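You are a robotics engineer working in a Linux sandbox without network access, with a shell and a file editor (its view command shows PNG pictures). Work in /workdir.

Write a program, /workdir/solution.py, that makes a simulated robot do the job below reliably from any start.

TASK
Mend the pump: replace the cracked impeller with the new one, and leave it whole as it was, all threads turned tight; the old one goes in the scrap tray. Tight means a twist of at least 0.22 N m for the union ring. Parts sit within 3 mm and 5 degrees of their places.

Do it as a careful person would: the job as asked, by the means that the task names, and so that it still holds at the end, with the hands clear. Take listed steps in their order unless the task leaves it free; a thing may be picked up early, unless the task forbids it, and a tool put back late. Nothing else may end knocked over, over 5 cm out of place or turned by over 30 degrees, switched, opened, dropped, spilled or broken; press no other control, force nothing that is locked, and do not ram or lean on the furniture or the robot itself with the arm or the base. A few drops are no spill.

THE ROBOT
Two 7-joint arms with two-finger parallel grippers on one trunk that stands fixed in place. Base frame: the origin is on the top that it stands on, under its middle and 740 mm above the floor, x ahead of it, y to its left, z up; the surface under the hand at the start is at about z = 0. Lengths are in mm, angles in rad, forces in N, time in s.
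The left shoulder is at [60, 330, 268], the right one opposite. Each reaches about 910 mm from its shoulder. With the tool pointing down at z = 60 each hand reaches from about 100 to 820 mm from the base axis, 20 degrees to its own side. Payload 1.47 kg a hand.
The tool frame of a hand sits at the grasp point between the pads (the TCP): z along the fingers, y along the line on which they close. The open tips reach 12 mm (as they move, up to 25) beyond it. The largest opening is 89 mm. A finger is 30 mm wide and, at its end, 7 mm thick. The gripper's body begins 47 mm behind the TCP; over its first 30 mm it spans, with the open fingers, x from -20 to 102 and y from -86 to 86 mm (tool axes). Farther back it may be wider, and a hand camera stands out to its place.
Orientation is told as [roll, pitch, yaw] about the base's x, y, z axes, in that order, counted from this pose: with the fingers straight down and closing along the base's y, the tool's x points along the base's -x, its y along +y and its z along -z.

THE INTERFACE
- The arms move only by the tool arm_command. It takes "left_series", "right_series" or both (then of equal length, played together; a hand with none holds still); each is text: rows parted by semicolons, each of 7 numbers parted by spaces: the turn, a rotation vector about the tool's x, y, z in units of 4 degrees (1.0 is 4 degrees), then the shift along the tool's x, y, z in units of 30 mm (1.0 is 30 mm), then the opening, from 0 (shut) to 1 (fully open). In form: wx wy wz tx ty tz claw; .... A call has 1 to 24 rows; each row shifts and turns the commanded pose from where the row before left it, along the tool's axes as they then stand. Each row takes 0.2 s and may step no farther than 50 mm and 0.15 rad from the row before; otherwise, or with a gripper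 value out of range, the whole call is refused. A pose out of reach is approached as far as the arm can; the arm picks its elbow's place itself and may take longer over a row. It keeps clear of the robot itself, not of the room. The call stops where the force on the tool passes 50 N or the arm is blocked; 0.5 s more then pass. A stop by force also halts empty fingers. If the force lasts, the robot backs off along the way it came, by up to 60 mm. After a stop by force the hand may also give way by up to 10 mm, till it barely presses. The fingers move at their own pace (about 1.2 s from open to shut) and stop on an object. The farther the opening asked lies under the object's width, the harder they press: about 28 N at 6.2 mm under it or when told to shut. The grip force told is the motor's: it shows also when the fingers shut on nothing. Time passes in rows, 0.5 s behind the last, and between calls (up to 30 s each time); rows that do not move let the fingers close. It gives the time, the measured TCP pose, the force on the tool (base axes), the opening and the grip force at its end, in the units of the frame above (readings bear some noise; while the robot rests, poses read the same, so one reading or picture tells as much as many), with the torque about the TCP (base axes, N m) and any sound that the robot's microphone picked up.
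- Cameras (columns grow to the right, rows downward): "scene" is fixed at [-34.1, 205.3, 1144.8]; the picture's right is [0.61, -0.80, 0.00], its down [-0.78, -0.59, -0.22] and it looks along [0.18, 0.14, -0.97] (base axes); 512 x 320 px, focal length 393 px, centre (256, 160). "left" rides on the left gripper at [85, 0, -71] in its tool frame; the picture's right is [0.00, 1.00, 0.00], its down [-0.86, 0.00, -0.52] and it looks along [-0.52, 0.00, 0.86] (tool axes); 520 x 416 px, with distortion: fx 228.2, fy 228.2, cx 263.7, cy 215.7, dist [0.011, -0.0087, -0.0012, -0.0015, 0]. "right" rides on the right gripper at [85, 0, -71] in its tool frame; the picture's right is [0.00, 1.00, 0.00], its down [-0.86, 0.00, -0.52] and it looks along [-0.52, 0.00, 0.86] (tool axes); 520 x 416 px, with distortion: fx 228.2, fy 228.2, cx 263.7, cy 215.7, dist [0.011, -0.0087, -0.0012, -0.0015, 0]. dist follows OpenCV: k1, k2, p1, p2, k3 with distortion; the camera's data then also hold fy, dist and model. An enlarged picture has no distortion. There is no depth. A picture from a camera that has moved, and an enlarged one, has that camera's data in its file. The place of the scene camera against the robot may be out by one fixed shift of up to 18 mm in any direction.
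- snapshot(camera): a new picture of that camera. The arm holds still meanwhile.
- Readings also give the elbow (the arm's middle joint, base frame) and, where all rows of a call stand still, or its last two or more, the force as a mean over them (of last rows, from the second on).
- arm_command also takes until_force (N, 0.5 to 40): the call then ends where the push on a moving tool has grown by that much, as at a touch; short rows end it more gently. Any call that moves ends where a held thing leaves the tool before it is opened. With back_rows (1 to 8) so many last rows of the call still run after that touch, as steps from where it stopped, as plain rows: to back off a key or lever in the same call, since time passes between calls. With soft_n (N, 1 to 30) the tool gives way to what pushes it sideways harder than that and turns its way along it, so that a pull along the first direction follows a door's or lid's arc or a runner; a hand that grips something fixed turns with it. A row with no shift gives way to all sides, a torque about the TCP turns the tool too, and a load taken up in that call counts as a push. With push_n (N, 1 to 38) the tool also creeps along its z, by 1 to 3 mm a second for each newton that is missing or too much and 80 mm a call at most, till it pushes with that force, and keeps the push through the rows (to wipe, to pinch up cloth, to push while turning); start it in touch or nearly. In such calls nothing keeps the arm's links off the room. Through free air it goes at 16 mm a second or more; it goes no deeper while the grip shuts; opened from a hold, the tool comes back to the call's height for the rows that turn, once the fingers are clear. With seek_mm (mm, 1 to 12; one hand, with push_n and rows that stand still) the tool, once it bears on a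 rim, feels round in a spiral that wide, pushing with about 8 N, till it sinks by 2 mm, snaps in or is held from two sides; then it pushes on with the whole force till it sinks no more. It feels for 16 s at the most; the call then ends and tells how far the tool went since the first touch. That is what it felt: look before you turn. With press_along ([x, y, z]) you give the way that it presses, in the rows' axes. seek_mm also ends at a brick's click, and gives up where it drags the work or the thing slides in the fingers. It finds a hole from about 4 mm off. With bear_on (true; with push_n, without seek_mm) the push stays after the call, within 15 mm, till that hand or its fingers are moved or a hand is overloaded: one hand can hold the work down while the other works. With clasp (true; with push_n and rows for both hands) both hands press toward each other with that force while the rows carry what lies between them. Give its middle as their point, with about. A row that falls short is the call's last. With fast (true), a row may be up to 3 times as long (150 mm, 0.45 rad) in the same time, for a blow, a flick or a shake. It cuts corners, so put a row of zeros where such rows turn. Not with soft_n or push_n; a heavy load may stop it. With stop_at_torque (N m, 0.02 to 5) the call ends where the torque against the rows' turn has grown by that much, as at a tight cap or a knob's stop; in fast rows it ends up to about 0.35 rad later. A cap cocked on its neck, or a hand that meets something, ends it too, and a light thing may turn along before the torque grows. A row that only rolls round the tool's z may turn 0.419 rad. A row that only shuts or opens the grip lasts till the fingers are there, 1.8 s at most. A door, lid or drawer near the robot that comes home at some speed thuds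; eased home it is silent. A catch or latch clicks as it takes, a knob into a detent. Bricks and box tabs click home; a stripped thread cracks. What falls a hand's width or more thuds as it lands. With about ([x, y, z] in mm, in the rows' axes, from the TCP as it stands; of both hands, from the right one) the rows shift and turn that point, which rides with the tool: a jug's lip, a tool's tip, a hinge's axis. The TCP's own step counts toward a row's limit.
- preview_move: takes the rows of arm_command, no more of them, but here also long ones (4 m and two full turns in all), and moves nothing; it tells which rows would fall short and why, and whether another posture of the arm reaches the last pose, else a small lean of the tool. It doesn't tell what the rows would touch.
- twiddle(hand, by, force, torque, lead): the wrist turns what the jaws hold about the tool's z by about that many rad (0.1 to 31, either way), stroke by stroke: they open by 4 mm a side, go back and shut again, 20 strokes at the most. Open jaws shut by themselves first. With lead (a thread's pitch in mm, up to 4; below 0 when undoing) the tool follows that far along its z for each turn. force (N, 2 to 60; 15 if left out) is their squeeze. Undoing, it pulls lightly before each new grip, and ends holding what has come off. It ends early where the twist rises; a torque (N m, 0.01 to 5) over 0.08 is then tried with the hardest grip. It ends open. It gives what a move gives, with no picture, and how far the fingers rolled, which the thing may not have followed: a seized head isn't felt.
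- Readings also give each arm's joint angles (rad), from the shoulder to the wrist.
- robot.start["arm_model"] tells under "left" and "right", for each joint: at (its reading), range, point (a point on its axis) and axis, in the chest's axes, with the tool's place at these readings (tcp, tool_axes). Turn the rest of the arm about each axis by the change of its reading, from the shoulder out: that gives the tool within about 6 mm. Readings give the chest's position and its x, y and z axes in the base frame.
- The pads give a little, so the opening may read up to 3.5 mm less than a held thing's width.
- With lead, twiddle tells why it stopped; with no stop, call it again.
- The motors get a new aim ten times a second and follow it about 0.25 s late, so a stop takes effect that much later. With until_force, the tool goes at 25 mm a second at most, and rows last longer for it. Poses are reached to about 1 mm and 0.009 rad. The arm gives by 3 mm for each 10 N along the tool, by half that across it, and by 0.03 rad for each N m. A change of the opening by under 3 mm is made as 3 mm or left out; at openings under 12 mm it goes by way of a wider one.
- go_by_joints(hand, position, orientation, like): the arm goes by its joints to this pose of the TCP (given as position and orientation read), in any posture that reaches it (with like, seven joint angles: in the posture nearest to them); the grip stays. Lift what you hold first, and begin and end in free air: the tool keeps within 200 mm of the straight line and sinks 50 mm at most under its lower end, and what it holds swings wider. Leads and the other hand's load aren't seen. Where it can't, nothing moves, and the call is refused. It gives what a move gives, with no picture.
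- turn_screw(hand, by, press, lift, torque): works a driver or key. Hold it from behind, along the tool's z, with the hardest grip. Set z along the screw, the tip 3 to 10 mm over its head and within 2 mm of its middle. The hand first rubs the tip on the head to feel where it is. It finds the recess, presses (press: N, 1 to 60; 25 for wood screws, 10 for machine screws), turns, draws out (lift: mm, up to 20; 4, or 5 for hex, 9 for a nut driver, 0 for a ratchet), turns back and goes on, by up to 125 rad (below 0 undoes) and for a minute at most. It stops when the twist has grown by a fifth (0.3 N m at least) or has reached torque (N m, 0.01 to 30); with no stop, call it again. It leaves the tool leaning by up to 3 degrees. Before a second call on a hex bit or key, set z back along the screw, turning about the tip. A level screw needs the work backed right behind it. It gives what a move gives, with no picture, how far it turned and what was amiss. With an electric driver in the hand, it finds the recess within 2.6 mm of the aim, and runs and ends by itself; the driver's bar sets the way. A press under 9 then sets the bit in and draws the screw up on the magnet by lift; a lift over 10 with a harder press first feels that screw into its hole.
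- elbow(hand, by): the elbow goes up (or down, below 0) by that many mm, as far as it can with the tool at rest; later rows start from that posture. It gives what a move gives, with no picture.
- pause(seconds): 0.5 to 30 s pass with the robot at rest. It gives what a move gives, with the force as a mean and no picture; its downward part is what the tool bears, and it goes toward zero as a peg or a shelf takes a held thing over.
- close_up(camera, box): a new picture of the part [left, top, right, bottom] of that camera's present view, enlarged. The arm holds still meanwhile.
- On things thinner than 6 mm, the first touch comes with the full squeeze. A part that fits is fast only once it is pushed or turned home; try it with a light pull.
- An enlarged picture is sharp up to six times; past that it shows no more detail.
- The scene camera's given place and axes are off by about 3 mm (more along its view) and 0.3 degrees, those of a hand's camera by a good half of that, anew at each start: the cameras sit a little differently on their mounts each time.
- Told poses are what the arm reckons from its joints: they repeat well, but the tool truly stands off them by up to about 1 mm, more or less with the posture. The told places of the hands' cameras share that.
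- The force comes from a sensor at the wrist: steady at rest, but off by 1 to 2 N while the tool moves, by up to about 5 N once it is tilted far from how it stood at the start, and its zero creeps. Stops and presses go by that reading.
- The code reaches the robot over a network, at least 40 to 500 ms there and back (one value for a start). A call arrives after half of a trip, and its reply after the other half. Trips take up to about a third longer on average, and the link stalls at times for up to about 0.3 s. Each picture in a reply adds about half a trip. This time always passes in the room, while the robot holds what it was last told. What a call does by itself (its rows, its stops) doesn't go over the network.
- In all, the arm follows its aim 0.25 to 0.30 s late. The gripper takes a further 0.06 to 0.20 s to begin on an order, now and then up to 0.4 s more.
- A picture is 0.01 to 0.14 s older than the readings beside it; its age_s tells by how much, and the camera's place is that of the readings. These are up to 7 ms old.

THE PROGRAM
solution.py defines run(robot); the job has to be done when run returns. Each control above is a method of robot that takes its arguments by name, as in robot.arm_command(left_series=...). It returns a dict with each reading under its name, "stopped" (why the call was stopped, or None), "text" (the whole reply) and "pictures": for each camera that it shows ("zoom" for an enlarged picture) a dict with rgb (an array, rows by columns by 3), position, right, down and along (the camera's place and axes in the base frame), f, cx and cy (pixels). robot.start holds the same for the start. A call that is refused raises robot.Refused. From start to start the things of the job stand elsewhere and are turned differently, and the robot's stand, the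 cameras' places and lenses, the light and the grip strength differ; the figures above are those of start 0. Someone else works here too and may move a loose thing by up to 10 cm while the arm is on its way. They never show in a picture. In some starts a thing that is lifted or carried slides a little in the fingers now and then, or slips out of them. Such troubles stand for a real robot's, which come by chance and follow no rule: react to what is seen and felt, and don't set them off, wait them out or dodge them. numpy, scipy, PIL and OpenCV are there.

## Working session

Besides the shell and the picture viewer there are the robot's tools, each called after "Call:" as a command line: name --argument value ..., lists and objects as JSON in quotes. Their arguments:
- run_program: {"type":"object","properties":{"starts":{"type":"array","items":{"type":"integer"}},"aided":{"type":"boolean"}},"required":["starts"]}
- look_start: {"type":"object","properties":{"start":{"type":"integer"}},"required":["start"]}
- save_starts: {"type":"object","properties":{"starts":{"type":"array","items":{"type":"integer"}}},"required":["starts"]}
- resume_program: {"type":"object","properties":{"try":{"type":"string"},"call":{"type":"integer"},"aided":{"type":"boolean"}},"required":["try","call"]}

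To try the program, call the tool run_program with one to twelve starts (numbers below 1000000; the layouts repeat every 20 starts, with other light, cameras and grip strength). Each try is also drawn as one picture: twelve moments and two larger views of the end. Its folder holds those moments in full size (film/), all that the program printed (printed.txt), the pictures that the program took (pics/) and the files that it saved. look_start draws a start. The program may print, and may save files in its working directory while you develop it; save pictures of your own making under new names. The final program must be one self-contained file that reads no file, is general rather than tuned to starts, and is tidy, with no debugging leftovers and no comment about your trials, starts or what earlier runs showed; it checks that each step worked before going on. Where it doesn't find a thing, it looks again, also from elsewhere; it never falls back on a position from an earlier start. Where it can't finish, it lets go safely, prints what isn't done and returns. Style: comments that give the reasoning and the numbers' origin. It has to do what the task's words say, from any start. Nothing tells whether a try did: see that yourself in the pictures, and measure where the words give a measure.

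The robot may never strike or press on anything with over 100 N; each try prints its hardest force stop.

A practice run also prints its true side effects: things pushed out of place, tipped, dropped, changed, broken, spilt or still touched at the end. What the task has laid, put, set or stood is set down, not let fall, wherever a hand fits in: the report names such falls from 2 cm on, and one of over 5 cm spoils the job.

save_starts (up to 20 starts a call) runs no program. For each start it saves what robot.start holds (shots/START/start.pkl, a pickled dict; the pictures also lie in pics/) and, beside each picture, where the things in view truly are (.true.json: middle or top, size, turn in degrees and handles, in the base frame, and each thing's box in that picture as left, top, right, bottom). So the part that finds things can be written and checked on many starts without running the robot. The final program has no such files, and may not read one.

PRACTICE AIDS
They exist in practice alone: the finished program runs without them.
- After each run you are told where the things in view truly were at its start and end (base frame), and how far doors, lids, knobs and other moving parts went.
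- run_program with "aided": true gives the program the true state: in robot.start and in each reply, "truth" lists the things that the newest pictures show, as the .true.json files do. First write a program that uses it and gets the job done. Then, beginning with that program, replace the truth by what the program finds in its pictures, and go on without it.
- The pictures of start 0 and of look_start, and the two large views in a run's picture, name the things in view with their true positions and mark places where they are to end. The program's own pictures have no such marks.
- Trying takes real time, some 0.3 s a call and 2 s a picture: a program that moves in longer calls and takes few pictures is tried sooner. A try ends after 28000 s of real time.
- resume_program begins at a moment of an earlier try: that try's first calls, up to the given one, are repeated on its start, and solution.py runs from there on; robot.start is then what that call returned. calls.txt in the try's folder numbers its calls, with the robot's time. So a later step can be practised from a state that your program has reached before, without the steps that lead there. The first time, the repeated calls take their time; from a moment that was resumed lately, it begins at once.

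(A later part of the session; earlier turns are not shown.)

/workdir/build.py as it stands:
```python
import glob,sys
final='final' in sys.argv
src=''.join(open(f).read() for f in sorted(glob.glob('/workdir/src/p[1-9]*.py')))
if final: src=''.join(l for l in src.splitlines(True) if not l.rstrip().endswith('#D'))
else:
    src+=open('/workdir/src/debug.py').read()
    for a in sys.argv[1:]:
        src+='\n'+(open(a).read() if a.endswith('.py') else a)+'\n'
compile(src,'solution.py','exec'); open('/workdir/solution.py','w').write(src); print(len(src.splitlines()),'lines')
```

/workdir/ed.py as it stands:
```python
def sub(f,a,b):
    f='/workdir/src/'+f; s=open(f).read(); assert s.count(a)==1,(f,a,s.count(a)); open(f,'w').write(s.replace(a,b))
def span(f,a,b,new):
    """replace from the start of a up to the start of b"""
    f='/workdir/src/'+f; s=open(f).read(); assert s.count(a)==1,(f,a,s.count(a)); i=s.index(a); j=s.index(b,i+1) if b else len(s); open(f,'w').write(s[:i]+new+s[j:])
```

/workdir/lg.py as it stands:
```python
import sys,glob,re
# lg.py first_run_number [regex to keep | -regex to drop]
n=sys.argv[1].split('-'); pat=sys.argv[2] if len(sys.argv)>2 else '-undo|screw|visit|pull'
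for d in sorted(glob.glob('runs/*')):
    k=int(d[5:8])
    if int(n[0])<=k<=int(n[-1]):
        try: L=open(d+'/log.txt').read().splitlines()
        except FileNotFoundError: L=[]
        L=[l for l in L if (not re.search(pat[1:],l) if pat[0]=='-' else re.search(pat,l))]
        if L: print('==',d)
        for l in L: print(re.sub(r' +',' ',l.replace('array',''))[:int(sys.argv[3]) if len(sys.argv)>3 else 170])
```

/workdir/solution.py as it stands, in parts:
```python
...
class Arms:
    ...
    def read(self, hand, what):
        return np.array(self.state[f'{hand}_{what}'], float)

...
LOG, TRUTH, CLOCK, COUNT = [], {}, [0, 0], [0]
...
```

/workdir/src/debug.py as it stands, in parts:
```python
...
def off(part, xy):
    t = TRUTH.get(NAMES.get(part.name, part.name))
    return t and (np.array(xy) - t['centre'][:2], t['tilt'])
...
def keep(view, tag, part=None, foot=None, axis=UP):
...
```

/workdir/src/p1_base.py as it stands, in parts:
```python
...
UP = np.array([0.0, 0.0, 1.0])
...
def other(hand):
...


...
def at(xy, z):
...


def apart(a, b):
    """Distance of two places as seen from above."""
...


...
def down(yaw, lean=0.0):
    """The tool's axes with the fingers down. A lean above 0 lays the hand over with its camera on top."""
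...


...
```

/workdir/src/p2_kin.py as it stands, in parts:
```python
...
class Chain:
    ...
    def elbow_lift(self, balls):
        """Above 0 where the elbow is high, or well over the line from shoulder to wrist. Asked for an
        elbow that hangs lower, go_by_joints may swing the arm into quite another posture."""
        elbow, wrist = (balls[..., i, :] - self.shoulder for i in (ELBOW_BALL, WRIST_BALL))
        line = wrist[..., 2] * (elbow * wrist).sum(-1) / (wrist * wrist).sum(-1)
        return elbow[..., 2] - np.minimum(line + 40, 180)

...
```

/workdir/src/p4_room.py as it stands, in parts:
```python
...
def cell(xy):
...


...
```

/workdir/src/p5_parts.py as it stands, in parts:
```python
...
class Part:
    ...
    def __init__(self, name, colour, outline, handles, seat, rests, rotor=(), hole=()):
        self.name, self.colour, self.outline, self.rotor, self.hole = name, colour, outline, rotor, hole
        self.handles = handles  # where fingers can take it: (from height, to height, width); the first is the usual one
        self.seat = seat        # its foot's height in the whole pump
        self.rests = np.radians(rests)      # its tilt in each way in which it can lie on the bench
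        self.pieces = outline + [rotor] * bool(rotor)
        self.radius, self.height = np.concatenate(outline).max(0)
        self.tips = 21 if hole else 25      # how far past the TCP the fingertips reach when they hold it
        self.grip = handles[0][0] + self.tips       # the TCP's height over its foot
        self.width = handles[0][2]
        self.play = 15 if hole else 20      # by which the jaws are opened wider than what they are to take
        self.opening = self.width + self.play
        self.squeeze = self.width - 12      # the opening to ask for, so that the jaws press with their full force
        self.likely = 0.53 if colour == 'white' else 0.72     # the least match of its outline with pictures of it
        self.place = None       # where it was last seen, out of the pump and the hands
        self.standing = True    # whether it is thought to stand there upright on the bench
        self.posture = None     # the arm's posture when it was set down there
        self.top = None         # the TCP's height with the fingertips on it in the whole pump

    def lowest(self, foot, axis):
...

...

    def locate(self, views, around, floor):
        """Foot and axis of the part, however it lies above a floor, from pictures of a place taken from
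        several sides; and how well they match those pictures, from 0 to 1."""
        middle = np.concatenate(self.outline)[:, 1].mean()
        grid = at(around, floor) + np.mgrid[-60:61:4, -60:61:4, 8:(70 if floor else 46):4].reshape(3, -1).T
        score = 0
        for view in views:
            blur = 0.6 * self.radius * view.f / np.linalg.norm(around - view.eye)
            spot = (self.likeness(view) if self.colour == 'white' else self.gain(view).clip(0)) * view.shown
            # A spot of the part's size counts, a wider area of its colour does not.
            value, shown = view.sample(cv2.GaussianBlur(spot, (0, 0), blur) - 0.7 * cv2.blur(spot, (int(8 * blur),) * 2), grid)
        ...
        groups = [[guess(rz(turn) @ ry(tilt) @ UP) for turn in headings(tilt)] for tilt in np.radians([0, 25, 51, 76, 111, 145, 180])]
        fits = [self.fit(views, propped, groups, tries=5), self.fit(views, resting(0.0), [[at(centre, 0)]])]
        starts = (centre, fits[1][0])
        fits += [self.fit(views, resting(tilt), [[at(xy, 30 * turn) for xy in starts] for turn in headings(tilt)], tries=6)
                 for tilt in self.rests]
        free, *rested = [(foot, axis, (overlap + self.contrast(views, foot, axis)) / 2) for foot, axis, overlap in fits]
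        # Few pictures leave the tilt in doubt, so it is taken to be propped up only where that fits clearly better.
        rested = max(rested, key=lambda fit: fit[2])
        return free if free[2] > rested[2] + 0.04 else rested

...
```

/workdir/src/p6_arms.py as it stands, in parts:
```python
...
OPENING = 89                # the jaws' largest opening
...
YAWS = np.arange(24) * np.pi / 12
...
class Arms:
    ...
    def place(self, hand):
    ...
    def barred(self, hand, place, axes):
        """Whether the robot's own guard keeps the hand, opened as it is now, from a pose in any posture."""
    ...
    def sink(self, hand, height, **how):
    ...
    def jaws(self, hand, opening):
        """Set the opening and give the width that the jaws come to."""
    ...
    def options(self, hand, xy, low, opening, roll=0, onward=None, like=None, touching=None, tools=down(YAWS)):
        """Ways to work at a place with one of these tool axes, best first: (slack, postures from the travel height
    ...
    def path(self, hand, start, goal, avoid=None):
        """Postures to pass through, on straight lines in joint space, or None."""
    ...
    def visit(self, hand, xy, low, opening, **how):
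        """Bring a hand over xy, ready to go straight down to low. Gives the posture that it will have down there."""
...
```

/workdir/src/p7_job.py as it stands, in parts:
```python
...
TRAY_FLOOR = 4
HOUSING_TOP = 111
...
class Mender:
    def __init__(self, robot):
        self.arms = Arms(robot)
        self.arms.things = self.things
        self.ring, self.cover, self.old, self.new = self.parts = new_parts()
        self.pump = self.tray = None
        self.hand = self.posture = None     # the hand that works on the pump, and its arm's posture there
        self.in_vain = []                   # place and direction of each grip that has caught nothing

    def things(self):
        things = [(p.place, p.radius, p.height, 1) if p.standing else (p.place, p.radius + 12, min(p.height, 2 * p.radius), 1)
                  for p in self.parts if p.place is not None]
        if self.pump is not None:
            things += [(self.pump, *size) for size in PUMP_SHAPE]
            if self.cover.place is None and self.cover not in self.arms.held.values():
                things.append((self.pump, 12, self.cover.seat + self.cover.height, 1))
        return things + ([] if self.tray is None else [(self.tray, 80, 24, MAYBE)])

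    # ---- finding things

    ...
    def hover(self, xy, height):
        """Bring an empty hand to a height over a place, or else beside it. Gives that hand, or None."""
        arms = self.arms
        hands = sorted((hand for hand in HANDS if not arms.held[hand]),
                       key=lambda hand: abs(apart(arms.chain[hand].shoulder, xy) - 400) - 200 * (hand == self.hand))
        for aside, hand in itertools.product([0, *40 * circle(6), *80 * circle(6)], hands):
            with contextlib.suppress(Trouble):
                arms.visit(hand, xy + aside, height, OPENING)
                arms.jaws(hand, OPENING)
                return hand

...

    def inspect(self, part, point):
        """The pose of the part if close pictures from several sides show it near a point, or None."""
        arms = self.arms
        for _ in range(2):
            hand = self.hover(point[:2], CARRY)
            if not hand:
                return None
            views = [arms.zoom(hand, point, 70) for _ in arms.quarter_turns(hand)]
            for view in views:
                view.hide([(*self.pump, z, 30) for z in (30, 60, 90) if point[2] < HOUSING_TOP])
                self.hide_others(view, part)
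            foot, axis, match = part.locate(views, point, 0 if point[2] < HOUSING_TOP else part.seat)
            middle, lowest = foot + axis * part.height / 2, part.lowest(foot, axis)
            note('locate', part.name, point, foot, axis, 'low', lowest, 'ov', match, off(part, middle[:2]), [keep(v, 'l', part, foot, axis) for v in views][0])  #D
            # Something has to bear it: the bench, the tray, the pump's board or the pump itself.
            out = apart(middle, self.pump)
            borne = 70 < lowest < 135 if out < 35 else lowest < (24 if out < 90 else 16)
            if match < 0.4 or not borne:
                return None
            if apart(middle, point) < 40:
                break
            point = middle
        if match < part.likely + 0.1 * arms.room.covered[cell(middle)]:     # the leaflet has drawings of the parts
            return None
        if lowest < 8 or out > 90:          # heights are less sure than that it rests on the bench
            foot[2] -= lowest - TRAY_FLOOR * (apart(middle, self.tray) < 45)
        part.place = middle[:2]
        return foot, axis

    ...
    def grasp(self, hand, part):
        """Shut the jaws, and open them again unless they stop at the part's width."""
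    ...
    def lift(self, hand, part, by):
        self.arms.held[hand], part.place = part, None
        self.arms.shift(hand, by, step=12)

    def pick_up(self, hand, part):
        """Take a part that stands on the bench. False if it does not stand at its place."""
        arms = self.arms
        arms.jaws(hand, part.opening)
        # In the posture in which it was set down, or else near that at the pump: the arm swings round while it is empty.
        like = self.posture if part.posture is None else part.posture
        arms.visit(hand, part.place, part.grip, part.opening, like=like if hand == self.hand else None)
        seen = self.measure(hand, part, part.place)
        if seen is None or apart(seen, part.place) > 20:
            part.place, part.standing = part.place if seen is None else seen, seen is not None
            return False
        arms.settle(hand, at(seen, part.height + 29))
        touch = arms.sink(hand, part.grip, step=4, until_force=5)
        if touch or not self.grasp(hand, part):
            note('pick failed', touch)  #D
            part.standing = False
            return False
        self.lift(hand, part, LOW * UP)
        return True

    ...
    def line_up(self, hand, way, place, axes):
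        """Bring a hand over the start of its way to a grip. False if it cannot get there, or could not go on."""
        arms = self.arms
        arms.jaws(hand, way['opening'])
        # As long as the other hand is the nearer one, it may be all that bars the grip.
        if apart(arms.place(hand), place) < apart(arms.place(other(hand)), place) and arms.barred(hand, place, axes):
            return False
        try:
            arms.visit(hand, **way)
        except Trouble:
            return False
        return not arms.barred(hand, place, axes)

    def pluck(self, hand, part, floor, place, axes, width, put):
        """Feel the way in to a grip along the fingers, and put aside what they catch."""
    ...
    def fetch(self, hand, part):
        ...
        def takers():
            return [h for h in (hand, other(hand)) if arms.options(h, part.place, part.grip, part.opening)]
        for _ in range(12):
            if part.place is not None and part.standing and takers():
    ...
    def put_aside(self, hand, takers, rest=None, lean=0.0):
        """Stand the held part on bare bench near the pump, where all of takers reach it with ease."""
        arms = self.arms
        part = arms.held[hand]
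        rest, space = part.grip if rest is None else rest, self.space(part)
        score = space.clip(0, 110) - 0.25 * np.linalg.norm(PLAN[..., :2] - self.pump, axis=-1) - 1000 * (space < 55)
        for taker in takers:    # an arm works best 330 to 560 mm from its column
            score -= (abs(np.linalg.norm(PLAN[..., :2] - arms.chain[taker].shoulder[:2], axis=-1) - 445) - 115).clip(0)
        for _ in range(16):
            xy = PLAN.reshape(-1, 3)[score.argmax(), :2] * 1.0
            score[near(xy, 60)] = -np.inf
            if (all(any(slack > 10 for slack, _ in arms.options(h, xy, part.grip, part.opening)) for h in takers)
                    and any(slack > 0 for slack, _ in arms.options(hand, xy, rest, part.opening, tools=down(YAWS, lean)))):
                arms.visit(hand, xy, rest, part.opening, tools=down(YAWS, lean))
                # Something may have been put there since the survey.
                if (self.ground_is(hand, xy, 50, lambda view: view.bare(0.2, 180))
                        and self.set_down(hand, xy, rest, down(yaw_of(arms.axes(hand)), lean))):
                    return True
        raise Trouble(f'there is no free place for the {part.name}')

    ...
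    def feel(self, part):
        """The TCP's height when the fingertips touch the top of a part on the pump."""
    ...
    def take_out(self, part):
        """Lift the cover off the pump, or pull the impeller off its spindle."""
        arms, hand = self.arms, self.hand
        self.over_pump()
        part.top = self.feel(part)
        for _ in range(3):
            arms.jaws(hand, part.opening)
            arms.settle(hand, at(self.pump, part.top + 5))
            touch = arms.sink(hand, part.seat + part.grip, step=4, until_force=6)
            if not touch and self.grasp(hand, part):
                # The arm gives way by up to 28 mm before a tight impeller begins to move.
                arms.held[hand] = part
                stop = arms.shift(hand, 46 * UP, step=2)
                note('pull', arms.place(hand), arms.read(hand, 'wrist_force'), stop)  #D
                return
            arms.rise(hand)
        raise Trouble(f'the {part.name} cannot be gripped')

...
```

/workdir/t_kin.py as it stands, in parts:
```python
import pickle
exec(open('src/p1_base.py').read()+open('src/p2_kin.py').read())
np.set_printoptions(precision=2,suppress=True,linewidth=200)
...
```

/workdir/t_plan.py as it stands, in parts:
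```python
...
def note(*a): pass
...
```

```bash
cd /workdir && cat > /tmp/e5.py <<'EOF'
import sys; sys.path.insert(0,'/workdir')
from ed import *
span('p7_job.py', "            if self.cover.place is None and self.cover not in", "        return things + (", '''            if self.cover.place is None and self.cover not in self.arms.held.values():
                things.append((self.pump, 12, self.cover.seat + self.cover.height, 1))
            things += [(p.place, p.radius, HOUSING_TOP + p.height, 1) for p in self.parts     # these may be up on the pump
                       if p.place is not None and apart(p.place, self.pump) < 35]
''')
sub('p7_job.py', """            touch = arms.sink(hand, part.seat + part.grip, step=4, until_force=6)
            if not touch and self.grasp(hand, part):
""", """            arms.sink(hand, height, step=4, until_force=6)
            if arms.place(hand)[2] < height + 3 and self.grasp(hand, part):
""")
sub('p7_job.py', """        part.top = self.feel(part)
        for _ in range(3):
""", """        part.top = self.feel(part)
        height = part.top - part.height + part.handles[0][0] + 1.5      # so the fingertips clear the housing's rim
        for _ in range(3):
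""")
sub('p7_job.py', """        touch = arms.sink(hand, part.grip, step=4, until_force=5)
        if touch or not self.grasp(hand, part):
            note('pick failed', touch)  #D
""", """        arms.sink(hand, part.grip, step=4, until_force=5)
        if arms.place(hand)[2] > part.grip + 2 or not self.grasp(hand, part):
            note('pick failed', arms.place(hand))  #D
""")
sub('p7_job.py', """        arms.visit(hand, part.place, part.grip, part.opening, like=like if hand == self.hand else None)
""", """        if not arms.reach(hand, part.place, part.grip, part.opening, like=like if hand == self.hand else None):
            self.in_vain.append((at(part.place, part.grip), -UP))
            return False
""")
sub('p7_job.py', '''False if it does not stand at its place."""''', '''False if it does not stand at its place, or cannot be reached there."""''')
sub('p7_job.py', """            return [h for h in (hand, other(hand)) if arms.options(h, part.place, part.grip, part.opening)]
""", """            tried = any(apart(place, part.place) < 12 for place, _ in self.in_vain)
            return [h for h in (hand, other(hand)) if not tried and arms.options(h, part.place, part.grip, part.opening)]
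""")
sub('p7_job.py', """        self.arms.held[hand], part.place = part, None
""", """        self.arms.held[hand], part.place, self.in_vain = part, None, []
""")
sub('p7_job.py', "# place and direction of each grip that has caught nothing", "# place and direction of each grip that has failed since the last good one")
sub('p7_job.py', """            with contextlib.suppress(Trouble):
                arms.visit(hand, xy + aside, height, OPENING)
                arms.jaws(hand, OPENING)
""", """            if arms.reach(hand, xy + aside, height, OPENING):
                arms.jaws(hand, OPENING)
""")
sub('p7_job.py', """        try:
            arms.visit(hand, **way)
        except Trouble:
            return False
        return not arms.barred(hand, place, axes)
""", """        return arms.reach(hand, **way) and not arms.barred(hand, place, axes)
""")
sub('p7_job.py', """                    and any(slack > 0 for slack, _ in arms.options(hand, xy, rest, part.opening, tools=down(YAWS, lean)))):
                arms.visit(hand, xy, rest, part.opening, tools=down(YAWS, lean))
""", """                    and any(slack > 0 for slack, _ in arms.options(hand, xy, rest, part.opening, tools=down(YAWS, lean)))
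                    and arms.reach(hand, xy, rest, part.opening, tools=down(YAWS, lean))):
""")
open('/workdir/src/p6_arms.py','a').write('''
    def reach(self, *arguments, **how):
        """Visit a place for which there are others to turn to: tells whether the hand has got there."""
        with contextlib.suppress(Trouble):
            self.visit(*arguments, **how)
            return True
        return False
''')
EOF
python /tmp/e5.py; grep -h -E "travel ended|refused|meet the other|leant" runs/047_*/log.txt | cut -c1-150 | sort | uniq | head; grep -h -E "pushed|sits new" runs/047_*/log.txt runs/041_*/log.txt | sed 's/  */ /g' | cut -c1-130; python build.py src/x_stress.py "SEED=2; ODDS=dict(uni=0.5, cov=0.4, cra=0.4, new=0.8)"
```

```text
305   499 travel ended None [-2.26  0.07 -0.79 -0.18  1.59  1.1  -1.31]
354   592 refused it found no way there; nothing moved
356   595 refused it found no way there; nothing moved
357   597 refused it found no way there; nothing moved
358   599 refused it found no way there; nothing moved
359   600 refused it found no way there; nothing moved
360   602 refused it found no way there; nothing moved
361   604 refused it found no way there; nothing moved
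362   606 refused it found no way there; nothing moved
363   608 refused it found no way there; nothing moved
366 584 pushed [7, 10, 13, 16, 17, 17, 17, 19, 25, 32] [ 0.2 0. -1.4] [ -2.4 -10.3 39.3]
381 602 sits new impeller 0.20
247 442 pushed [6, 10, 13, 16, 18, 18, 18, 19, 24, 27, 33] [-0.11 0.37 -1.2 ] [ -2.2 -11.7 40.1]
262 462 sits new impeller -0.10
506 878 pushed [7, 9, 13, 16, 15, 16, 15, 19, 25, 30] [ 0.3 0.1 -1.4] [-0.4 -9.5 38.7]
521 899 sits new impeller 0.00
358 678 pushed [5, 8, 10, 13, 14, 15, 15, 15, 18, 23, 26, 31] [-0. 0.1 -1.4] [ -2.4 -11.5 36.7]
373 701 sits new impeller 0.00
235 382 pushed [7, 9, 13, 15, 16, 16, 15, 22, 27, 34] [ 0.07 0.15 -1.1 ] [ -4.2 -12.2 41.2]
248 401 sits new impeller -0.10
313 485 pushed [5, 8, 9, 12, 14, 16, 16, 14, 15, 19, 22, 25, 29, 34] [ 0.13 0.16 -1.4 ] [ -5. -13.1 37.8]
326 503 sits new impeller 0.30
214 391 pushed [2, 6, 8, 8, 8, 9, 11, 15, 21, 25, 29, 33] [-0. 0.6 -1.3] [ -3.5 -10.7 37.7]
229 415 sits new impeller 0.20
270 430 pushed [6, 11, 13, 16, 19, 19, 19, 19, 22, 24, 26, 34] [-0.3 0.2 -1.8] [ -4. -13.7 41.2]
285 450 sits new impeller 0.20
275 476 pushed [3, 6, 9, 9, 9, 9, 10, 17, 23, 26, 33] [-0.22 0.11 -1.4 ] [ -1. -16.9 39. ]
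290 498 sits new impeller 0.20
233 406 pushed [5, 8, 10, 12, 14, 14, 14, 15, 16, 20, 24, 28, 31, 35] [ 0.07 0.2 -0.8 ] [ -5. -14.3 39. ]
248 428 sits new impeller -0.10
1735 lines
```

Call:
run_program --starts '[48,53,44,35,26,24,21,8]' --aided true

```text
start 48: the program ran to its end; ended at 687 s after 436 calls; force stops 0; side effects: none; picture: runs/048_start48/film.png
truly, at the start (base frame, mm): new impeller middle [138.0, 224.0, 24.0], turned -130.0 degrees; pump cover middle [10.0, 150.0, 133.0], turned 90.0 degrees; union ring middle [10.0, 150.0, 111.0], turned 90.0 degrees; scrap top [295.0, -310.0, 4.0], turned 89.0 degrees
truly, at the end (base frame, mm): pump cover middle [10.0, 150.0, 133.0], turned -150.0 degrees; union ring middle [10.0, 150.0, 111.0], turned 85.0 degrees; leaflet middle [-223.0, 332.0, 133.0], turned 108.0 degrees
drop cover [ 10. 151. 174.]
The cover has slipped out of the fingers.
drop new impeller [137. 227. 173.]
The new impeller has slipped out of the fingers.
The pump is mended and the cracked impeller is in the scrap tray.
calls 431 time 687.3

start 53: the program ran to its end; ended at 680 s after 409 calls; force stops 0; side effects: none; picture: runs/048_start53/film.png
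truly, at the start (base frame, mm): new impeller middle [90.0, 119.0, 24.0], turned -81.0 degrees; pump cover middle [113.0, -99.0, 133.0], turned 135.0 degrees; union ring middle [113.0, -99.0, 111.0], turned 135.0 degrees; scrap top [640.0, -222.0, 4.0], turned 134.0 degrees
truly, at the end (base frame, mm): new impeller middle [113.0, -99.0, 102.0], turned -50.0 degrees; pump cover middle [113.0, -99.0, 133.0], turned 105.0 degrees; union ring middle [113.0, -99.0, 111.0], turned 127.0 degrees; cracked impeller middle [637.0, -228.0, 28.0], turned 57.0 degrees; scrap top [640.0, -222.0, 4.0], turned 134.0 degrees; leaflet middle [-183.0, -96.0, 133.0], turned 139.0 degrees
drop cover [216. -84. 175.]
The cover has slipped out of the fingers.
The pump is mended and the cracked impeller is in the scrap tray.
calls 409 time 679.4

start 44: the program ran to its end; ended at 1025 s after 576 calls; force stops 0; side effects: none; picture: runs/048_start44/film.png
truly, at the start (base frame, mm): new impeller middle [172.0, 267.0, 24.0], turned 60.0 degrees; pump cover middle [260.0, 300.0, 133.0], turned 90.0 degrees; union ring middle [260.0, 300.0, 111.0], turned 90.0 degrees; scrap top [545.0, -160.0, 4.0], turned 89.0 degrees
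truly, at the end (base frame, mm): new impeller middle [260.0, 300.0, 102.0], turned 64.0 degrees; pump cover middle [261.0, 300.0, 133.0], turned 103.0 degrees; union ring middle [260.0, 300.0, 111.0], turned 170.0 degrees; cracked impeller middle [546.0, -158.0, 28.0], turned 10.0 degrees; scrap top [545.0, -160.0, 4.0], turned 89.0 degrees; leaflet middle [60.0, 633.0, 133.0], turned 88.0 degrees
drop cover [129. 155. 126.]
The cover has slipped out of the fingers.
drop new impeller [341. 227. 165.]
The new impeller has slipped out of the fingers.
drop union ring [268. 218. 180.]
The union ring has slipped out of the fingers.
The pump is mended and the cracked impeller is in the scrap tray.
calls 576 time 1025.0

start 35: the program ran to its end; ended at 739 s after 487 calls; force stops 0; side effects: none; picture: runs/048_start35/film.png
truly, at the start (base frame, mm): new impeller middle [186.0, -143.0, 24.0], turned -148.0 degrees; pump cover middle [113.0, -170.0, 133.0], turned 135.0 degrees; union ring middle [113.0, -170.0, 111.0], turned 135.0 degrees; scrap top [640.0, -293.0, 4.0], turned 134.0 degrees
truly, at the end (base frame, mm): new impeller middle [113.0, -170.0, 102.0], turned -43.0 degrees; pump cover middle [114.0, -170.0, 133.0], turned 117.0 degrees; union ring middle [113.0, -170.0, 111.0], turned 151.0 degrees; cracked impeller middle [646.0, -294.0, 28.0], turned 42.0 degrees; scrap top [640.0, -293.0, 4.0], turned 134.0 degrees; leaflet middle [-233.0, -216.0, 133.0], turned 124.0 degrees
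drop union ring [159. -57. 151.]
The union ring has slipped out of the fingers.
The cover has slipped out of the fingers.
The pump is mended and the cracked impeller is in the scrap tray.
calls 487 time 738.9

start 26: the program ran to its end; ended at 724 s after 440 calls; force stops 0; side effects: none; picture: runs/048_start26/film.png
truly, at the start (base frame, mm): new impeller middle [66.0, 67.0, 24.0], turned -27.0 degrees; pump cover middle [113.0, -99.0, 133.0], turned 135.0 degrees; union ring middle [113.0, -99.0, 111.0], turned 135.0 degrees; scrap top [640.0, -222.0, 4.0], turned 134.0 degrees; scrap tray middle [640.0, -222.0, 12.0], turned 134.0 degrees
truly, at the end (base frame, mm): new impeller middle [113.0, -99.0, 102.0], turned -29.0 degrees; pump cover middle [114.0, -99.0, 133.0], turned 125.0 degrees; union ring middle [113.0, -99.0, 111.0], turned 133.0 degrees; cracked impeller middle [641.0, -221.0, 28.0], turned 89.0 degrees; scrap top [640.0, -222.0, 4.0], turned 134.0 degrees; leaflet middle [-261.0, -65.0, 133.0], turned 123.0 degrees
drop new impeller [66. 66. 91.]
The new impeller has slipped out of the fingers.
drop cover [402. -98.  94.]
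The cover has slipped out of the fingers.
The pump is mended and the cracked impeller is in the scrap tray.
calls 439 time 723.7

start 24: the program ran to its end; ended at 831 s after 471 calls; force stops 0; side effects: none; picture: runs/048_start24/film.png
truly, at the start (base frame, mm): new impeller middle [172.0, 267.0, 24.0], turned 60.0 degrees; pump cover middle [260.0, 300.0, 133.0], turned 90.0 degrees; union ring middle [260.0, 300.0, 111.0], turned 90.0 degrees; scrap top [545.0, -160.0, 4.0], turned 89.0 degrees; leaflet middle [60.0, 633.0, 133.0], turned 88.0 degrees
truly, at the end (base frame, mm): new impeller middle [260.0, 300.0, 102.0], turned -148.0 degrees; pump cover middle [260.0, 300.0, 133.0], turned 166.0 degrees; union ring middle [260.0, 300.0, 111.0], turned 73.0 degrees; cracked impeller middle [548.0, -168.0, 28.0], turned 61.0 degrees; scrap top [545.0, -160.0, 4.0], turned 89.0 degrees; leaflet middle [60.0, 633.0, 133.0], turned 88.0 degrees
drop cover [260. 300. 200.]
The cover has slipped out of the fingers.
drop new impeller [435.  95. 100.]
The new impeller has slipped out of the fingers.
The pump is mended and the cracked impeller is in the scrap tray.
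calls 471 time 831.2

start 21: the program ran to its end; ended at 1439 s after 955 calls; force stops 0; side effects: hb impeller on the floor; picture: runs/048_start21/film.png
truly, at the start (base frame, mm): new impeller middle [105.0, 12.0, 24.0], turned 66.0 degrees; pump cover middle [113.0, -99.0, 133.0], turned 135.0 degrees; union ring middle [113.0, -99.0, 111.0], turned 135.0 degrees; scrap top [640.0, -222.0, 4.0], turned 134.0 degrees
truly, at the end (base frame, mm): pump cover middle [310.0, -109.0, 27.0], turned 105.0 degrees; union ring middle [260.0, 20.0, 9.0], turned -147.0 degrees; cracked impeller middle [643.0, -226.0, 28.0], turned 78.0 degrees; scrap top [640.0, -222.0, 4.0], turned 134.0 degrees; leaflet middle [-236.0, -93.0, 133.0], turned 120.0 degrees; scrap tray middle [640.0, -222.0, 12.0], turned 134.0 degrees
drop cracked impeller [256. -39. 121.]
The cracked impeller has slipped out of the fingers.
The cracked impeller has slipped out of the fingers.
drop new impeller [106. -36. 207.]
The new impeller has slipped out of the fingers.
Stopped: the new impeller is nowhere to be found. Not done: fit the new impeller; put the cover on; screw the union ring tight
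calls 933 time 1439.0

start 8: the program ran to its end; ended at 1006 s after 603 calls; force stops 0; side effects: hb union on the floor; picture: runs/048_start8/film.png
truly, at the start (base frame, mm): new impeller middle [138.0, 224.0, 24.0], turned -130.0 degrees; pump cover middle [10.0, 150.0, 133.0], turned 90.0 degrees; union ring middle [10.0, 150.0, 111.0], turned 90.0 degrees; scrap top [295.0, -310.0, 4.0], turned 89.0 degrees
truly, at the end (base frame, mm): pump cover middle [10.0, 150.0, 133.0], turned -64.0 degrees; union ring middle [897.0, -22.0, -731.0], turned 167.0 degrees; cracked impeller middle [297.0, -307.0, 28.0], turned -72.0 degrees; scrap top [295.0, -310.0, 4.0], turned 89.0 degrees; scrap tray middle [295.0, -310.0, 12.0], turned 89.0 degrees
drop cover [ 97.  63. 174.]
The cover has slipped out of the fingers.
The cracked impeller has slipped out of the fingers.
drop new impeller [136. 231. 103.]
The new impeller has slipped out of the fingers.
drop union ring [ 28. 147. 204.]
The union ring has slipped out of the fingers.
Stopped: the union ring is nowhere to be found. Not done: screw the union ring tight
calls 596 time 1006.2
```

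```bash
cd /workdir && grep -E "DROP|thud|LOST|locate" runs/048_start21/log.txt | sed 's/array//g; s/  */ /g' | cut -c1-170 | tail -n +8 | head -12; grep -E "DROP|thud|LOST" runs/048_start8/log.txt | tail -4; grep -l refused runs/04[78]_*/log.txt; grep -B4 -A3 -m1 refused runs/047_start52/log.txt | sed 's/  */ /g' | cut -c1-170;  python t_ast.py 47 | sed 's/  */ /g; s/\[ /[/g'; ls runs/048_start21/pics | awk -F_ '$1>330 && $1<480' | grep -E "scene.png" | head -5
```

```text
223 340 locate cracked impeller [ 170.9 -117.83 18.31] [ 110.47 -169.21 1.14] [0.87 0.41 0.27] low -9.93 ov 0.44 (([-353.65, -267.33]), 76) k13l
247 372 locate cracked impeller [ 190. -135. 20.] [ 165.49 -127.66 0. ] [0. 0. 1.] low 0.00 ov 0.38 (([-319.51, -235.66]), 76) k17l
251 379 locate cracked impeller [ 135. -185. 20.] [ 51.37 -145.57 10.54] [ 0.69 0.7 -0.2 ] low -9.87 ov 0.77 (([-417.15, -236.79]), 76) k21l
259 390 locate cracked impeller [ 67.85 -128.79 5.78] [ 38. -71.71 2.71] [ 0.4 -0.9 0.15] low -9.89 ov 0.44 (([-437.32, -201.37]), 76) k22l
282 424 locate cracked impeller [ 345. -115. 20.] [ 314.33 -100.33 0. ] [0. 0. 1.] low 0.00 ov 0.00 (([-170.67, -208.33]), 76) k25l
291 439 locate cracked impeller [ 180. -155. 20.] [ 115.61 -164.69 1.12] [0.87 0.41 0.28] low -9.93 ov 0.42 (([-348.51, -262.92]), 76) k29l
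303 460 locate cracked impeller [ 136.49 -154.92 7.78] [ 98.73 -129.53 8.64] [-0.94 0.35 -0.05] low -8.57 ov 0.47 (([-408.73, -229.16]), 76) k32l
326 506 locate cracked impeller [-210. 35. 20.] [-270.54 34.41 -3.36] [0.16 0.55 0.82] low -9.97 ov 0.78 (([-751.73, -60.33]), 76) k36l
329 511 locate cracked impeller [-266.73 47.67 16.28] [-256.84 32.4 -2.9 ] [0. 0.61 0.79] low -9.96 ov 0.64 (([-741.82, -60.88]), 76) k37l
333 516 locate cracked impeller [ 30. -85. 20.] [ 33.85 -72.18 24.18] [ 0.41 -0.84 -0.36] low 0.00 ov 0.48 (([-441.2 , -200.26]), 76) k38l
347 532 locate cracked impeller [ 340. -100. 20.] [309.33 -98.67 0. ] [0. 0. 1.] low 0.00 ov 0.00 (([-175.67, -206.67]), 76) k39l
356 544 locate cracked impeller [ 200. -105. 20.] [ 153.1 -151.47 11.16] [0.41 0.88 0.24] low 0.00 ov 0.39 (([-322.04, -238.38]), 76) k43l
292   533 LOST new impeller [136.4 231.3]
424   742 DROP union ring [ 28.  147.2 204.2]
424   742 LOST union ring [ 28.  147.2]
425   744    > go_by_joints ['heard: thud, thud']
runs/047_start46/log.txt
runs/048_start21/log.txt
runs/048_start26/log.txt
runs/048_start48/log.txt
runs/048_start8/log.txt
047_start41 305 l from [1.33 -0.64 0.02 1.58 -0.14 1.5 2.56] ask [1.81 -1.03 0.32 1.67 -0.17 1.69 2.72] got [-0.45 -0.96 -0.47 1.49 1.42 2.79 1.41] trunk/arm/own [138, 166, 221] [88, 132, 221]
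048_start21 319 l from [2.24 -0.62 -0.69 1.51 1.15 2.38 2.63] ask [2.91 -0.92 -0.86 1.55 1.49 2.62 2.78] got [0.2 -0.39 0.69 1.55 -1.54 2.66 -1.56] trunk/arm/own [217, 429, 225] [148, 429, 225]
048_start21 822 r from [1.93 -1.26 -0.49 2.85 -0.47 1.52 2.9 ] ask [2.24 -1.16 -0.89 2.61 -0.8 1.53 2.62] got [2.14 -1.06 -0.85 2.62 -0.72 1.44 2.54] trunk/arm/own [150, 331, 128] [150, 331, 56]
048_start35 381 r from [1.56 -1.24 -0.23 2.91 -0.22 1.48 -0.86] ask [1.72 -1.3 -0.34 2.9 -0.33 1.52 -0.71] got [1.57 -1.25 -0.24 2.91 -0.23 1.48 -0.85] trunk/arm/own [99, 309, 43] [98, 309, 42]
048_start8 473 l from [-2.36 0.66 2.18 1.29 -0.15 1.97 -2.1 ] ask [-1.76 0.83 2.41 1.22 -0.16 2.09 -1.99] got [-2. 0.67 2.31 1.22 0.05 2.08 -2.2 ] trunk/arm/own [302, 239, 245] [302, 239, 242]
1502 go calls
354_scene.png
379_scene.png
411_scene.png
438_scene.png
```

```bash
cd /workdir && for f in runs/047_start46 runs/048_start26 runs/048_start48 runs/048_start8; do echo $f $(grep -c refused $f/log.txt); grep -B2 -A2 -m1 refused $f/log.txt | sed 's/array//g; s/  */ /g' | cut -c1-150; done; grep -E "DROP new|thud" runs/048_start21/log.txt | tail -5
```

```text
runs/047_start46 24
353 586 locate new impeller [115. -45. 20.] [144.83 -46.08 11.16] [-0.93 -0.26 0.24] low 0.00 ov 0.42 (([ 54.41, -287.38]), 76) k27l
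353 586 visit left [ 75. 240.] slack -5.83 [ 1.47 -1.67 -0.03 2.99 -0.03 1.83 -0.1 ] 2
354 592 refused it found no way there; nothing moved
354 592 ease left 11
355 594 visit left [ 75. 240.] slack -6.72 [ 1.41 -1.67 -0. 2.99 -0. 1.83 0.1 ] 2
runs/048_start26 1
160 269 visit right [60. 70.] slack 15.26 [ 2.3 0.11 -0.72 2.5 0.14 0.56 -0.1 ] 2
160 269 make way left [ 2.26 -0.75 0.36 2.02 0.35 1.34 2.4 ] 67.45 149.65 3
160 269 refused it found no way there; nothing moved
160 269 make way left [ 2.03 -0.45 0.7 2.14 -0.07 1.34 2.4 ] 69.55 139.12 3
168 285 measure new impeller [65.88 67.51] 0.91 off (([-0.12, 0.51]), 0) k03m
runs/048_start48 5
196 306 visit right [135. 225.] slack -5.51 [ 1.52 0.32 -0.1 1.7 0.03 1.12 2.2 ] 2
196 306 make way left [-2.74 0.39 1.94 1.39 -0.41 1.82 -2.05] 50.15 54.56 2
197 308 refused it found no way there; nothing moved
197 308 ease right 12
198 309 visit right [135. 225.] slack -5.75 [ 1.71 0.33 -0.31 1.7 0.11 1.13 2.41] 2
runs/048_start8 7
486 830 visit left [-190. 0.] slack -6.83 [-2.61 0.95 -2.09 1.91 0.8 1.76 -0.31] None
486 830 visit right [-110. 69.28] slack -7.47 [ 0.6 0.96 2.04 1.84 -0.84 1.78 -1.78] 3
487 842 refused it found no way there; nothing moved
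487 842 ease right 12
488 844 visit right [-110. 69.28] slack -7.47 [ 0.49 0.79 2. 1.86 -0.71 1.65 -0.31] 2
144   226    > arm_command ['heard: thud']
482   746    > arm_command ['heard: thud']
482   746 DROP new impeller [106.5 -36.  207. ]
483   747    > go_by_joints ['heard: thud']
```

```bash
cd /workdir && cat > /tmp/e6.py <<'EOF'
import sys; sys.path.insert(0,'/workdir')
from ed import *
sub('p2_kin.py', "np.minimum(line + 40, 180)", "np.minimum(line + 40, 235)")
sub('p5_parts.py', "        return free if free[2] > rested[2] + 0.04 else rested", "        return free if free[2] > rested[2] + 0.04 and self.lowest(*free[:2]) > floor - 6 else rested")
EOF
python /tmp/e6.py; cat > t_match.py <<'EOF'
import glob,re,sys,numpy as np
rows=[]
for f in sorted(glob.glob('runs/0[4-9]*/log.txt')):
    if int(f[5:8])<int(sys.argv[1]): continue
    for l in open(f):
        g=re.search(r'locate (\w+).* low (\S+) ov (\S+) \(array\(\[(.*),(.*)\]\), (\d+)\) (\S+)',l)
        if g:
            ax=[float(x) for x in re.findall(r'\[([^\]]*)\]',l)[2].split()]
            rows.append((g[1],float(g[2]),float(g[3]),np.hypot(float(g[4]),float(g[5])),int(g[6]),round(np.degrees(np.arccos(min(1,ax[2])))),f[5:-8],g[7]))
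for n in ('union','cover','cracked','new'):
    T=sorted(r[2] for r in rows if r[0]==n and r[3]<12); F=sorted((r[2],r[1]) for r in rows if r[0]==n and r[3]>=12)
    print(n,'true',len(T),T[:6],'false',len(F),F[-6:])
for r in rows:
    if r[3]<12 and (abs(r[4]-r[5])>12 or r[3]>3 or r[1]<-3): print(r)
EOF
python t_match.py 41
```

```text
union true 11 [0.82, 0.86, 0.89, 0.91, 0.91, 0.91] false 6 [(0.0, 0.0), (0.0, 0.0), (0.0, 0.0), (0.0, 0.0), (0.0, 102.0), (0.0, 102.0)]
cover true 21 [0.74, 0.84, 0.89, 0.9, 0.91, 0.91] false 1 [(0.48, 106.0)]
cracked true 23 [0.82, 0.83, 0.84, 0.84, 0.85, 0.87] false 18 [(0.48, -2.14), (0.48, 0.0), (0.59, -8.23), (0.64, -9.96), (0.77, -9.87), (0.78, -9.97)]
new true 28 [0.72, 0.73, 0.83, 0.83, 0.84, 0.84] false 37 [(0.53, 0.0), (0.62, 114.2), (0.63, 23.24), (0.75, 206.07), (0.82, 40.8), (0.84, 219.7)]
('new', 11.36, 0.87, np.float64(6.100860595030835), 76, 74, '041_start104', 'k04l')
('cracked', -0.0, 0.83, np.float64(11.274617510141974), 76, 76, '041_start15', 'k04l')
('new', -0.12, 0.86, np.float64(1.1661903789690602), 0, 16, '041_start28', 'k06l')
('cover', 0.0, 0.74, np.float64(5.432246312530388), 126, 0, '047_start48', 'k05l')
```

```bash
cd /workdir && cat > /tmp/e7.py <<'EOF'
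import sys; sys.path.insert(0,'/workdir')
from ed import *
sub('p5_parts.py', "free[2] > rested[2] + 0.04 and self.lowest(*free[:2]) > floor - 6 else", "free[2] > rested[2] + 0.04 and borne(self, *free[:2]) else")
sub('p5_parts.py', '''    def locate(self, views, around, floor):
        """Foot and axis of the part, however it lies above a floor, from pictures of a place taken from
        several sides; and how well they match those pictures, from 0 to 1."""''', '''    def locate(self, views, around, floor, borne):
        """Foot and axis of the part, as it lies on a floor or is borne by something else, from pictures of a
        place taken from several sides; and how well they match those pictures, from 0 to 1."""''')
sub('p5_parts.py', "self.likely = 0.53 if", "self.likely = 0.64 if")
span('p7_job.py', "            foot, axis, match = part.locate(", "        part.place = middle[:2]\n", '''            foot, axis, match = part.locate(views, point, 0 if point[2] < HOUSING_TOP else part.seat, self.borne)
            middle, lowest = foot + axis * part.height / 2, part.lowest(foot, axis)
            note('locate', part.name, point, foot, axis, 'low', lowest, 'ov', match, off(part, middle[:2]), [keep(v, 'l', part, foot, axis) for v in views][0])  #D
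            if match < 0.4 or not self.borne(part, foot, axis):
                return None
            if apart(middle, point) < 40:
                break
            point = middle
        if match < part.likely + 0.1 * arms.room.covered[cell(middle)]:     # the leaflet has drawings of the parts
            return None
        if lowest < 8:      # heights are less sure than that it rests on the bench
            foot[2] -= lowest - TRAY_FLOOR * (apart(middle, self.tray) < 45)
''')
sub('p7_job.py', "    def inspect(self, part, point):", '''    def borne(self, part, foot, axis):
        """Whether there is something to bear a part in this pose: the pump, its board, the tray or the bench."""
        middle, lowest = foot + axis * part.height / 2, part.lowest(foot, axis)
        out = min(apart(middle, self.pump), apart(middle, self.tray))
        return 70 < lowest < 135 if apart(middle, self.pump) < 35 else -6 < lowest < (24 if out < 90 else 6)

    def inspect(self, part, point):''')
EOF
python /tmp/e7.py; grep -E "set down|LOST|DROP" runs/037_start46/log.txt | head; grep -E "ground" runs/037_start46/log.txt | head -4;  python build.py src/x_lost3.py "CP='/workdir/runs/037_start46/cp_held_cra_206*'; FIRST=4; LAST=4; OTHERS=dict(old=(640,-222))"
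```

```text
 94   151 set down union ring [-0.7  0.1  1.3] [-0.3  0.4  0.7]
118   194 set down cover [ 1.1 -0.4 -0.4] [0.1 0.2 0.7]
144   235 LOST cracked impeller [ 521.2 -112.1]
185   306 set down cracked impeller [-1.3   0.5   1.08] [ 0.4 -0.3  1.3]
217   349 set down cracked impeller [0.35 0.15 0.3 ] [0.  0.1 0.5]
232   367 LOST new impeller [66.2 67.3]
266   428 DROP new impeller [184.5  73.6 118.8]
266   428 LOST new impeller [184.5  73.6]
 91   144 ground [195.  70.] 125 125 305 true (array([-0.26, -0.4 ,  1.1 ]), 0)
115   186 ground [295. -45.] 192 192 305 true (array([ 0.05, -0.14, -0.9 ]), 0)
182   299 ground [ 350. -165.] 0 0 305 true (array([-26.82,  -0.24, -13.11]), 6)
214   342 ground [ 638.75 -218.75] 62 62 71 true (array([-0.54, -0.56, -0.3 ]), 0)
1730 lines
```

Call:
resume_program --try "037_start46" --call 266 --aided true

```text
start 46: the program ran to its end; ended at 688 s after 142 calls; force stops 0; side effects: none; picture: runs/049_start46/film.png
truly, at the start (base frame, mm): pump cover middle [113.0, -99.0, 133.0], turned 135.0 degrees; union ring middle [113.0, -99.0, 111.0], turned 135.0 degrees; scrap top [640.0, -222.0, 4.0], turned 134.0 degrees
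truly, at the end (base frame, mm): new impeller middle [113.0, -99.0, 102.0], turned 31.0 degrees; pump cover middle [295.0, -45.0, 27.0], turned 150.0 degrees; union ring middle [194.0, 69.0, 9.0], turned -162.0 degrees; cracked impeller middle [638.0, -219.0, 28.0], turned -122.0 degrees; scrap top [640.0, -222.0, 4.0], turned 134.0 degrees; leaflet middle [-261.0, -65.0, 133.0], turned 123.0 degrees
done
calls 348 time 688.2
```

```bash
cd /workdir && python lg.py 49 '-undo|screw|visit|pull|over |preview|ground|feel' 150 | head -30
```

```text
== runs/049_start46
224 457 locate new impeller [65. 30. 20.] [82.23 45.45 11.16] [-0.72 -0.65 0.24] low 0.00 ov 0.81 (([-0.16, 0.95]), 76) k01l
224 457 stand up new impeller 28 0.40 left [72.27 36.58 31.32] z [-0.37 -0.33 -0.87] w 32 tilt, left, lean [ 76. 74. -32.] 31.67
225 477 make way right [-1.44 0.64 2.16 2.06 -0.32 1.03 1.38] 93.41 234.22 2
234 495 approach [0.83 0.02 0.28] [-0.6 0. -0.8]
235 497 caught 31.20
235 497 overhung True
236 498 make way right [-2.37 0.23 2.38 1.74 -0.36 1.3 1.39] 89.29 216.05 2
249 524 set down new impeller [ 0.3 -0.6 0.13] [-0.3 0.7 -1.1]
251 528 make way left [ 0.77 -0.17 -0.79 2.17 0.57 0.54 1.65] 161.59 367.72 2
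272 558 locate new impeller [ 335. -165. 20.] [ 342.67 -143.57 11.16] [-0.31 -0.92 0.24] low 0.00 ov 0.84 (([1.14, 0.39]), 76) k02l
272 558 stand up new impeller 280 1.58 right [ 326.73 -190.22 37.96] z [ 0. 0. -1.] w 14 tilt, left, lean [76. 0. 76.] 54.32
279 590 approach [ 0.07 0.12 -0.46] [-0.1 0. 0. ]
280 592 caught 14.00
280 592 overhung False
292 610 set down new impeller [-0.2 -0.6 -1.02] [ 0.2 -0.4 0.9]
300 622 measure new impeller [ 338.77 -176.33] 0.96 off (([0.77, 0.67]), 0) k06m
302 623 measure new impeller [ 338.7 -176.52] 0.97 off (([0.7 , 0.48]), 0) k07m
315 640 in hand (([-0.99, -0.63, 0.6 ]), 0)
320 649 lower new impeller [-0.6 0.1 14. ] [-0.6 0.1 0.6]
331 661 pushed [7, 9, 13, 16, 14, 16, 15, 21, 25, 33] [-0.1 0.2 -1.3] [-3.5 -8.3 39. ]
339 672 true new impeller ([113.0, -99.0, 102.0], 0, [78.0, 126.0])
345 681 sits new impeller 0.00
```

```bash
cd /workdir && cat > t_tidy.py <<'EOF'
import ast,re,collections
src=open('solution.py').read(); tree=ast.parse(src)
for f in ast.walk(tree):
    if isinstance(f,ast.FunctionDef):
        st={n.id for n in ast.walk(f) if isinstance(n,ast.Name) and isinstance(n.ctx,ast.Store)}|{a.arg for a in f.args.args}|{h.name for h in ast.walk(f) if isinstance(h,ast.ExceptHandler) and h.name}
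        ld={n.id for n in ast.walk(f) if isinstance(n,ast.Name) and isinstance(n.ctx,ast.Load)}
        if st-ld-{'_','self'}: print(f.name,'unused',st-ld-{'_','self'})
words=collections.Counter(re.findall(r'\w+',src))
for n in ast.walk(tree):
    for name in [n.name] if isinstance(n,(ast.FunctionDef,ast.ClassDef)) else [n.id] if isinstance(n,ast.Name) else [n.attr] if isinstance(n,ast.Attribute) and isinstance(n.ctx,ast.Store) else []:
        if words[name]<2 and name not in dir(__builtins__): print('once',name)
print(max(map(len,src.splitlines())),[i+1 for i,l in enumerate(src.splitlines()) if len(l)>130], re.findall(r'note\(|#D|truth|TRUTH|checkpoint|peek\(',src))
EOF
python build.py final && python t_tidy.py
```

```text
1601 lines
travel unused {'error'}
visit unused {'slack'}
unscrew unused {'stop'}
take_out unused {'stop'}
once run
139 [369, 388, 561, 584, 613, 779, 867, 901, 1219, 1540] []
```

```bash
cd /workdir && python build.py final && python t_tidy.py; awk 'length>130 {print NR": "$0}' solution.py
```

```text
1601 lines
travel unused {'error'}
visit unused {'slack'}
unscrew unused {'stop'}
take_out unused {'stop'}
once run
139 [369, 388, 561, 584, 613, 779, 867, 901, 1219, 1540] []
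369:         spot = np.max([ndimage.gaussian_filter(share(views, masks, z * part.height), 0.45 * part.radius / CELL) for z in (0.3, 0.55)], 0)
388:         through = [ndimage.binary_erosion(mask & self.bare[cell(v.point(np.dstack(np.indices(mask.shape)[::-1]), 0))], iterations=2)
561:         groups = [[guess(rz(turn) @ ry(tilt) @ UP) for turn in headings(tilt)] for tilt in np.radians([0, 25, 51, 76, 111, 145, 180])]
584:         finger = places[:, None] + (self.tips * UP - np.mgrid[-FINGER_HALF:FINGER_HALF + 1:5, 0:1, 0:50:4].reshape(3, -1).T) @ axes.T
613:                     yield 0.3 * axes[2, 2] ** 2 - 0.6 - abs(skew), place, axes, width, (tilt, lean, place[2] - self.lowest(foot, axis))
779:         text = [self.row(hand, turn / count, Rotation.from_rotvec(-turn * i / count).apply(axes.T @ by) / count) for i in range(count)]
867:             return 3 * np.exp(-np.maximum(slack, -60) / 15) + weight * np.linalg.norm((q - usual) * [1, 1, 1, 1, 1, 1, 0.6], axis=-1)
901:                 size = max(1.5 * size, np.linalg.norm(np.diff(self.chain[hand].tool(between(a, b, 9))[0], axis=0), axis=1).sum() / 110)
1219:             way = dict(xy=before[:2], low=before[2], opening=width + part.play, onward=place - before, touching=part.place, tools=[axes])
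1540:             stop = arms.shift(hand, -PITCH * STROKE / (2 * np.pi) * UP, STROKE * UP, spin=0.2 if turns > 0.6 else 0.1, stop_at_torque=0.15)
```

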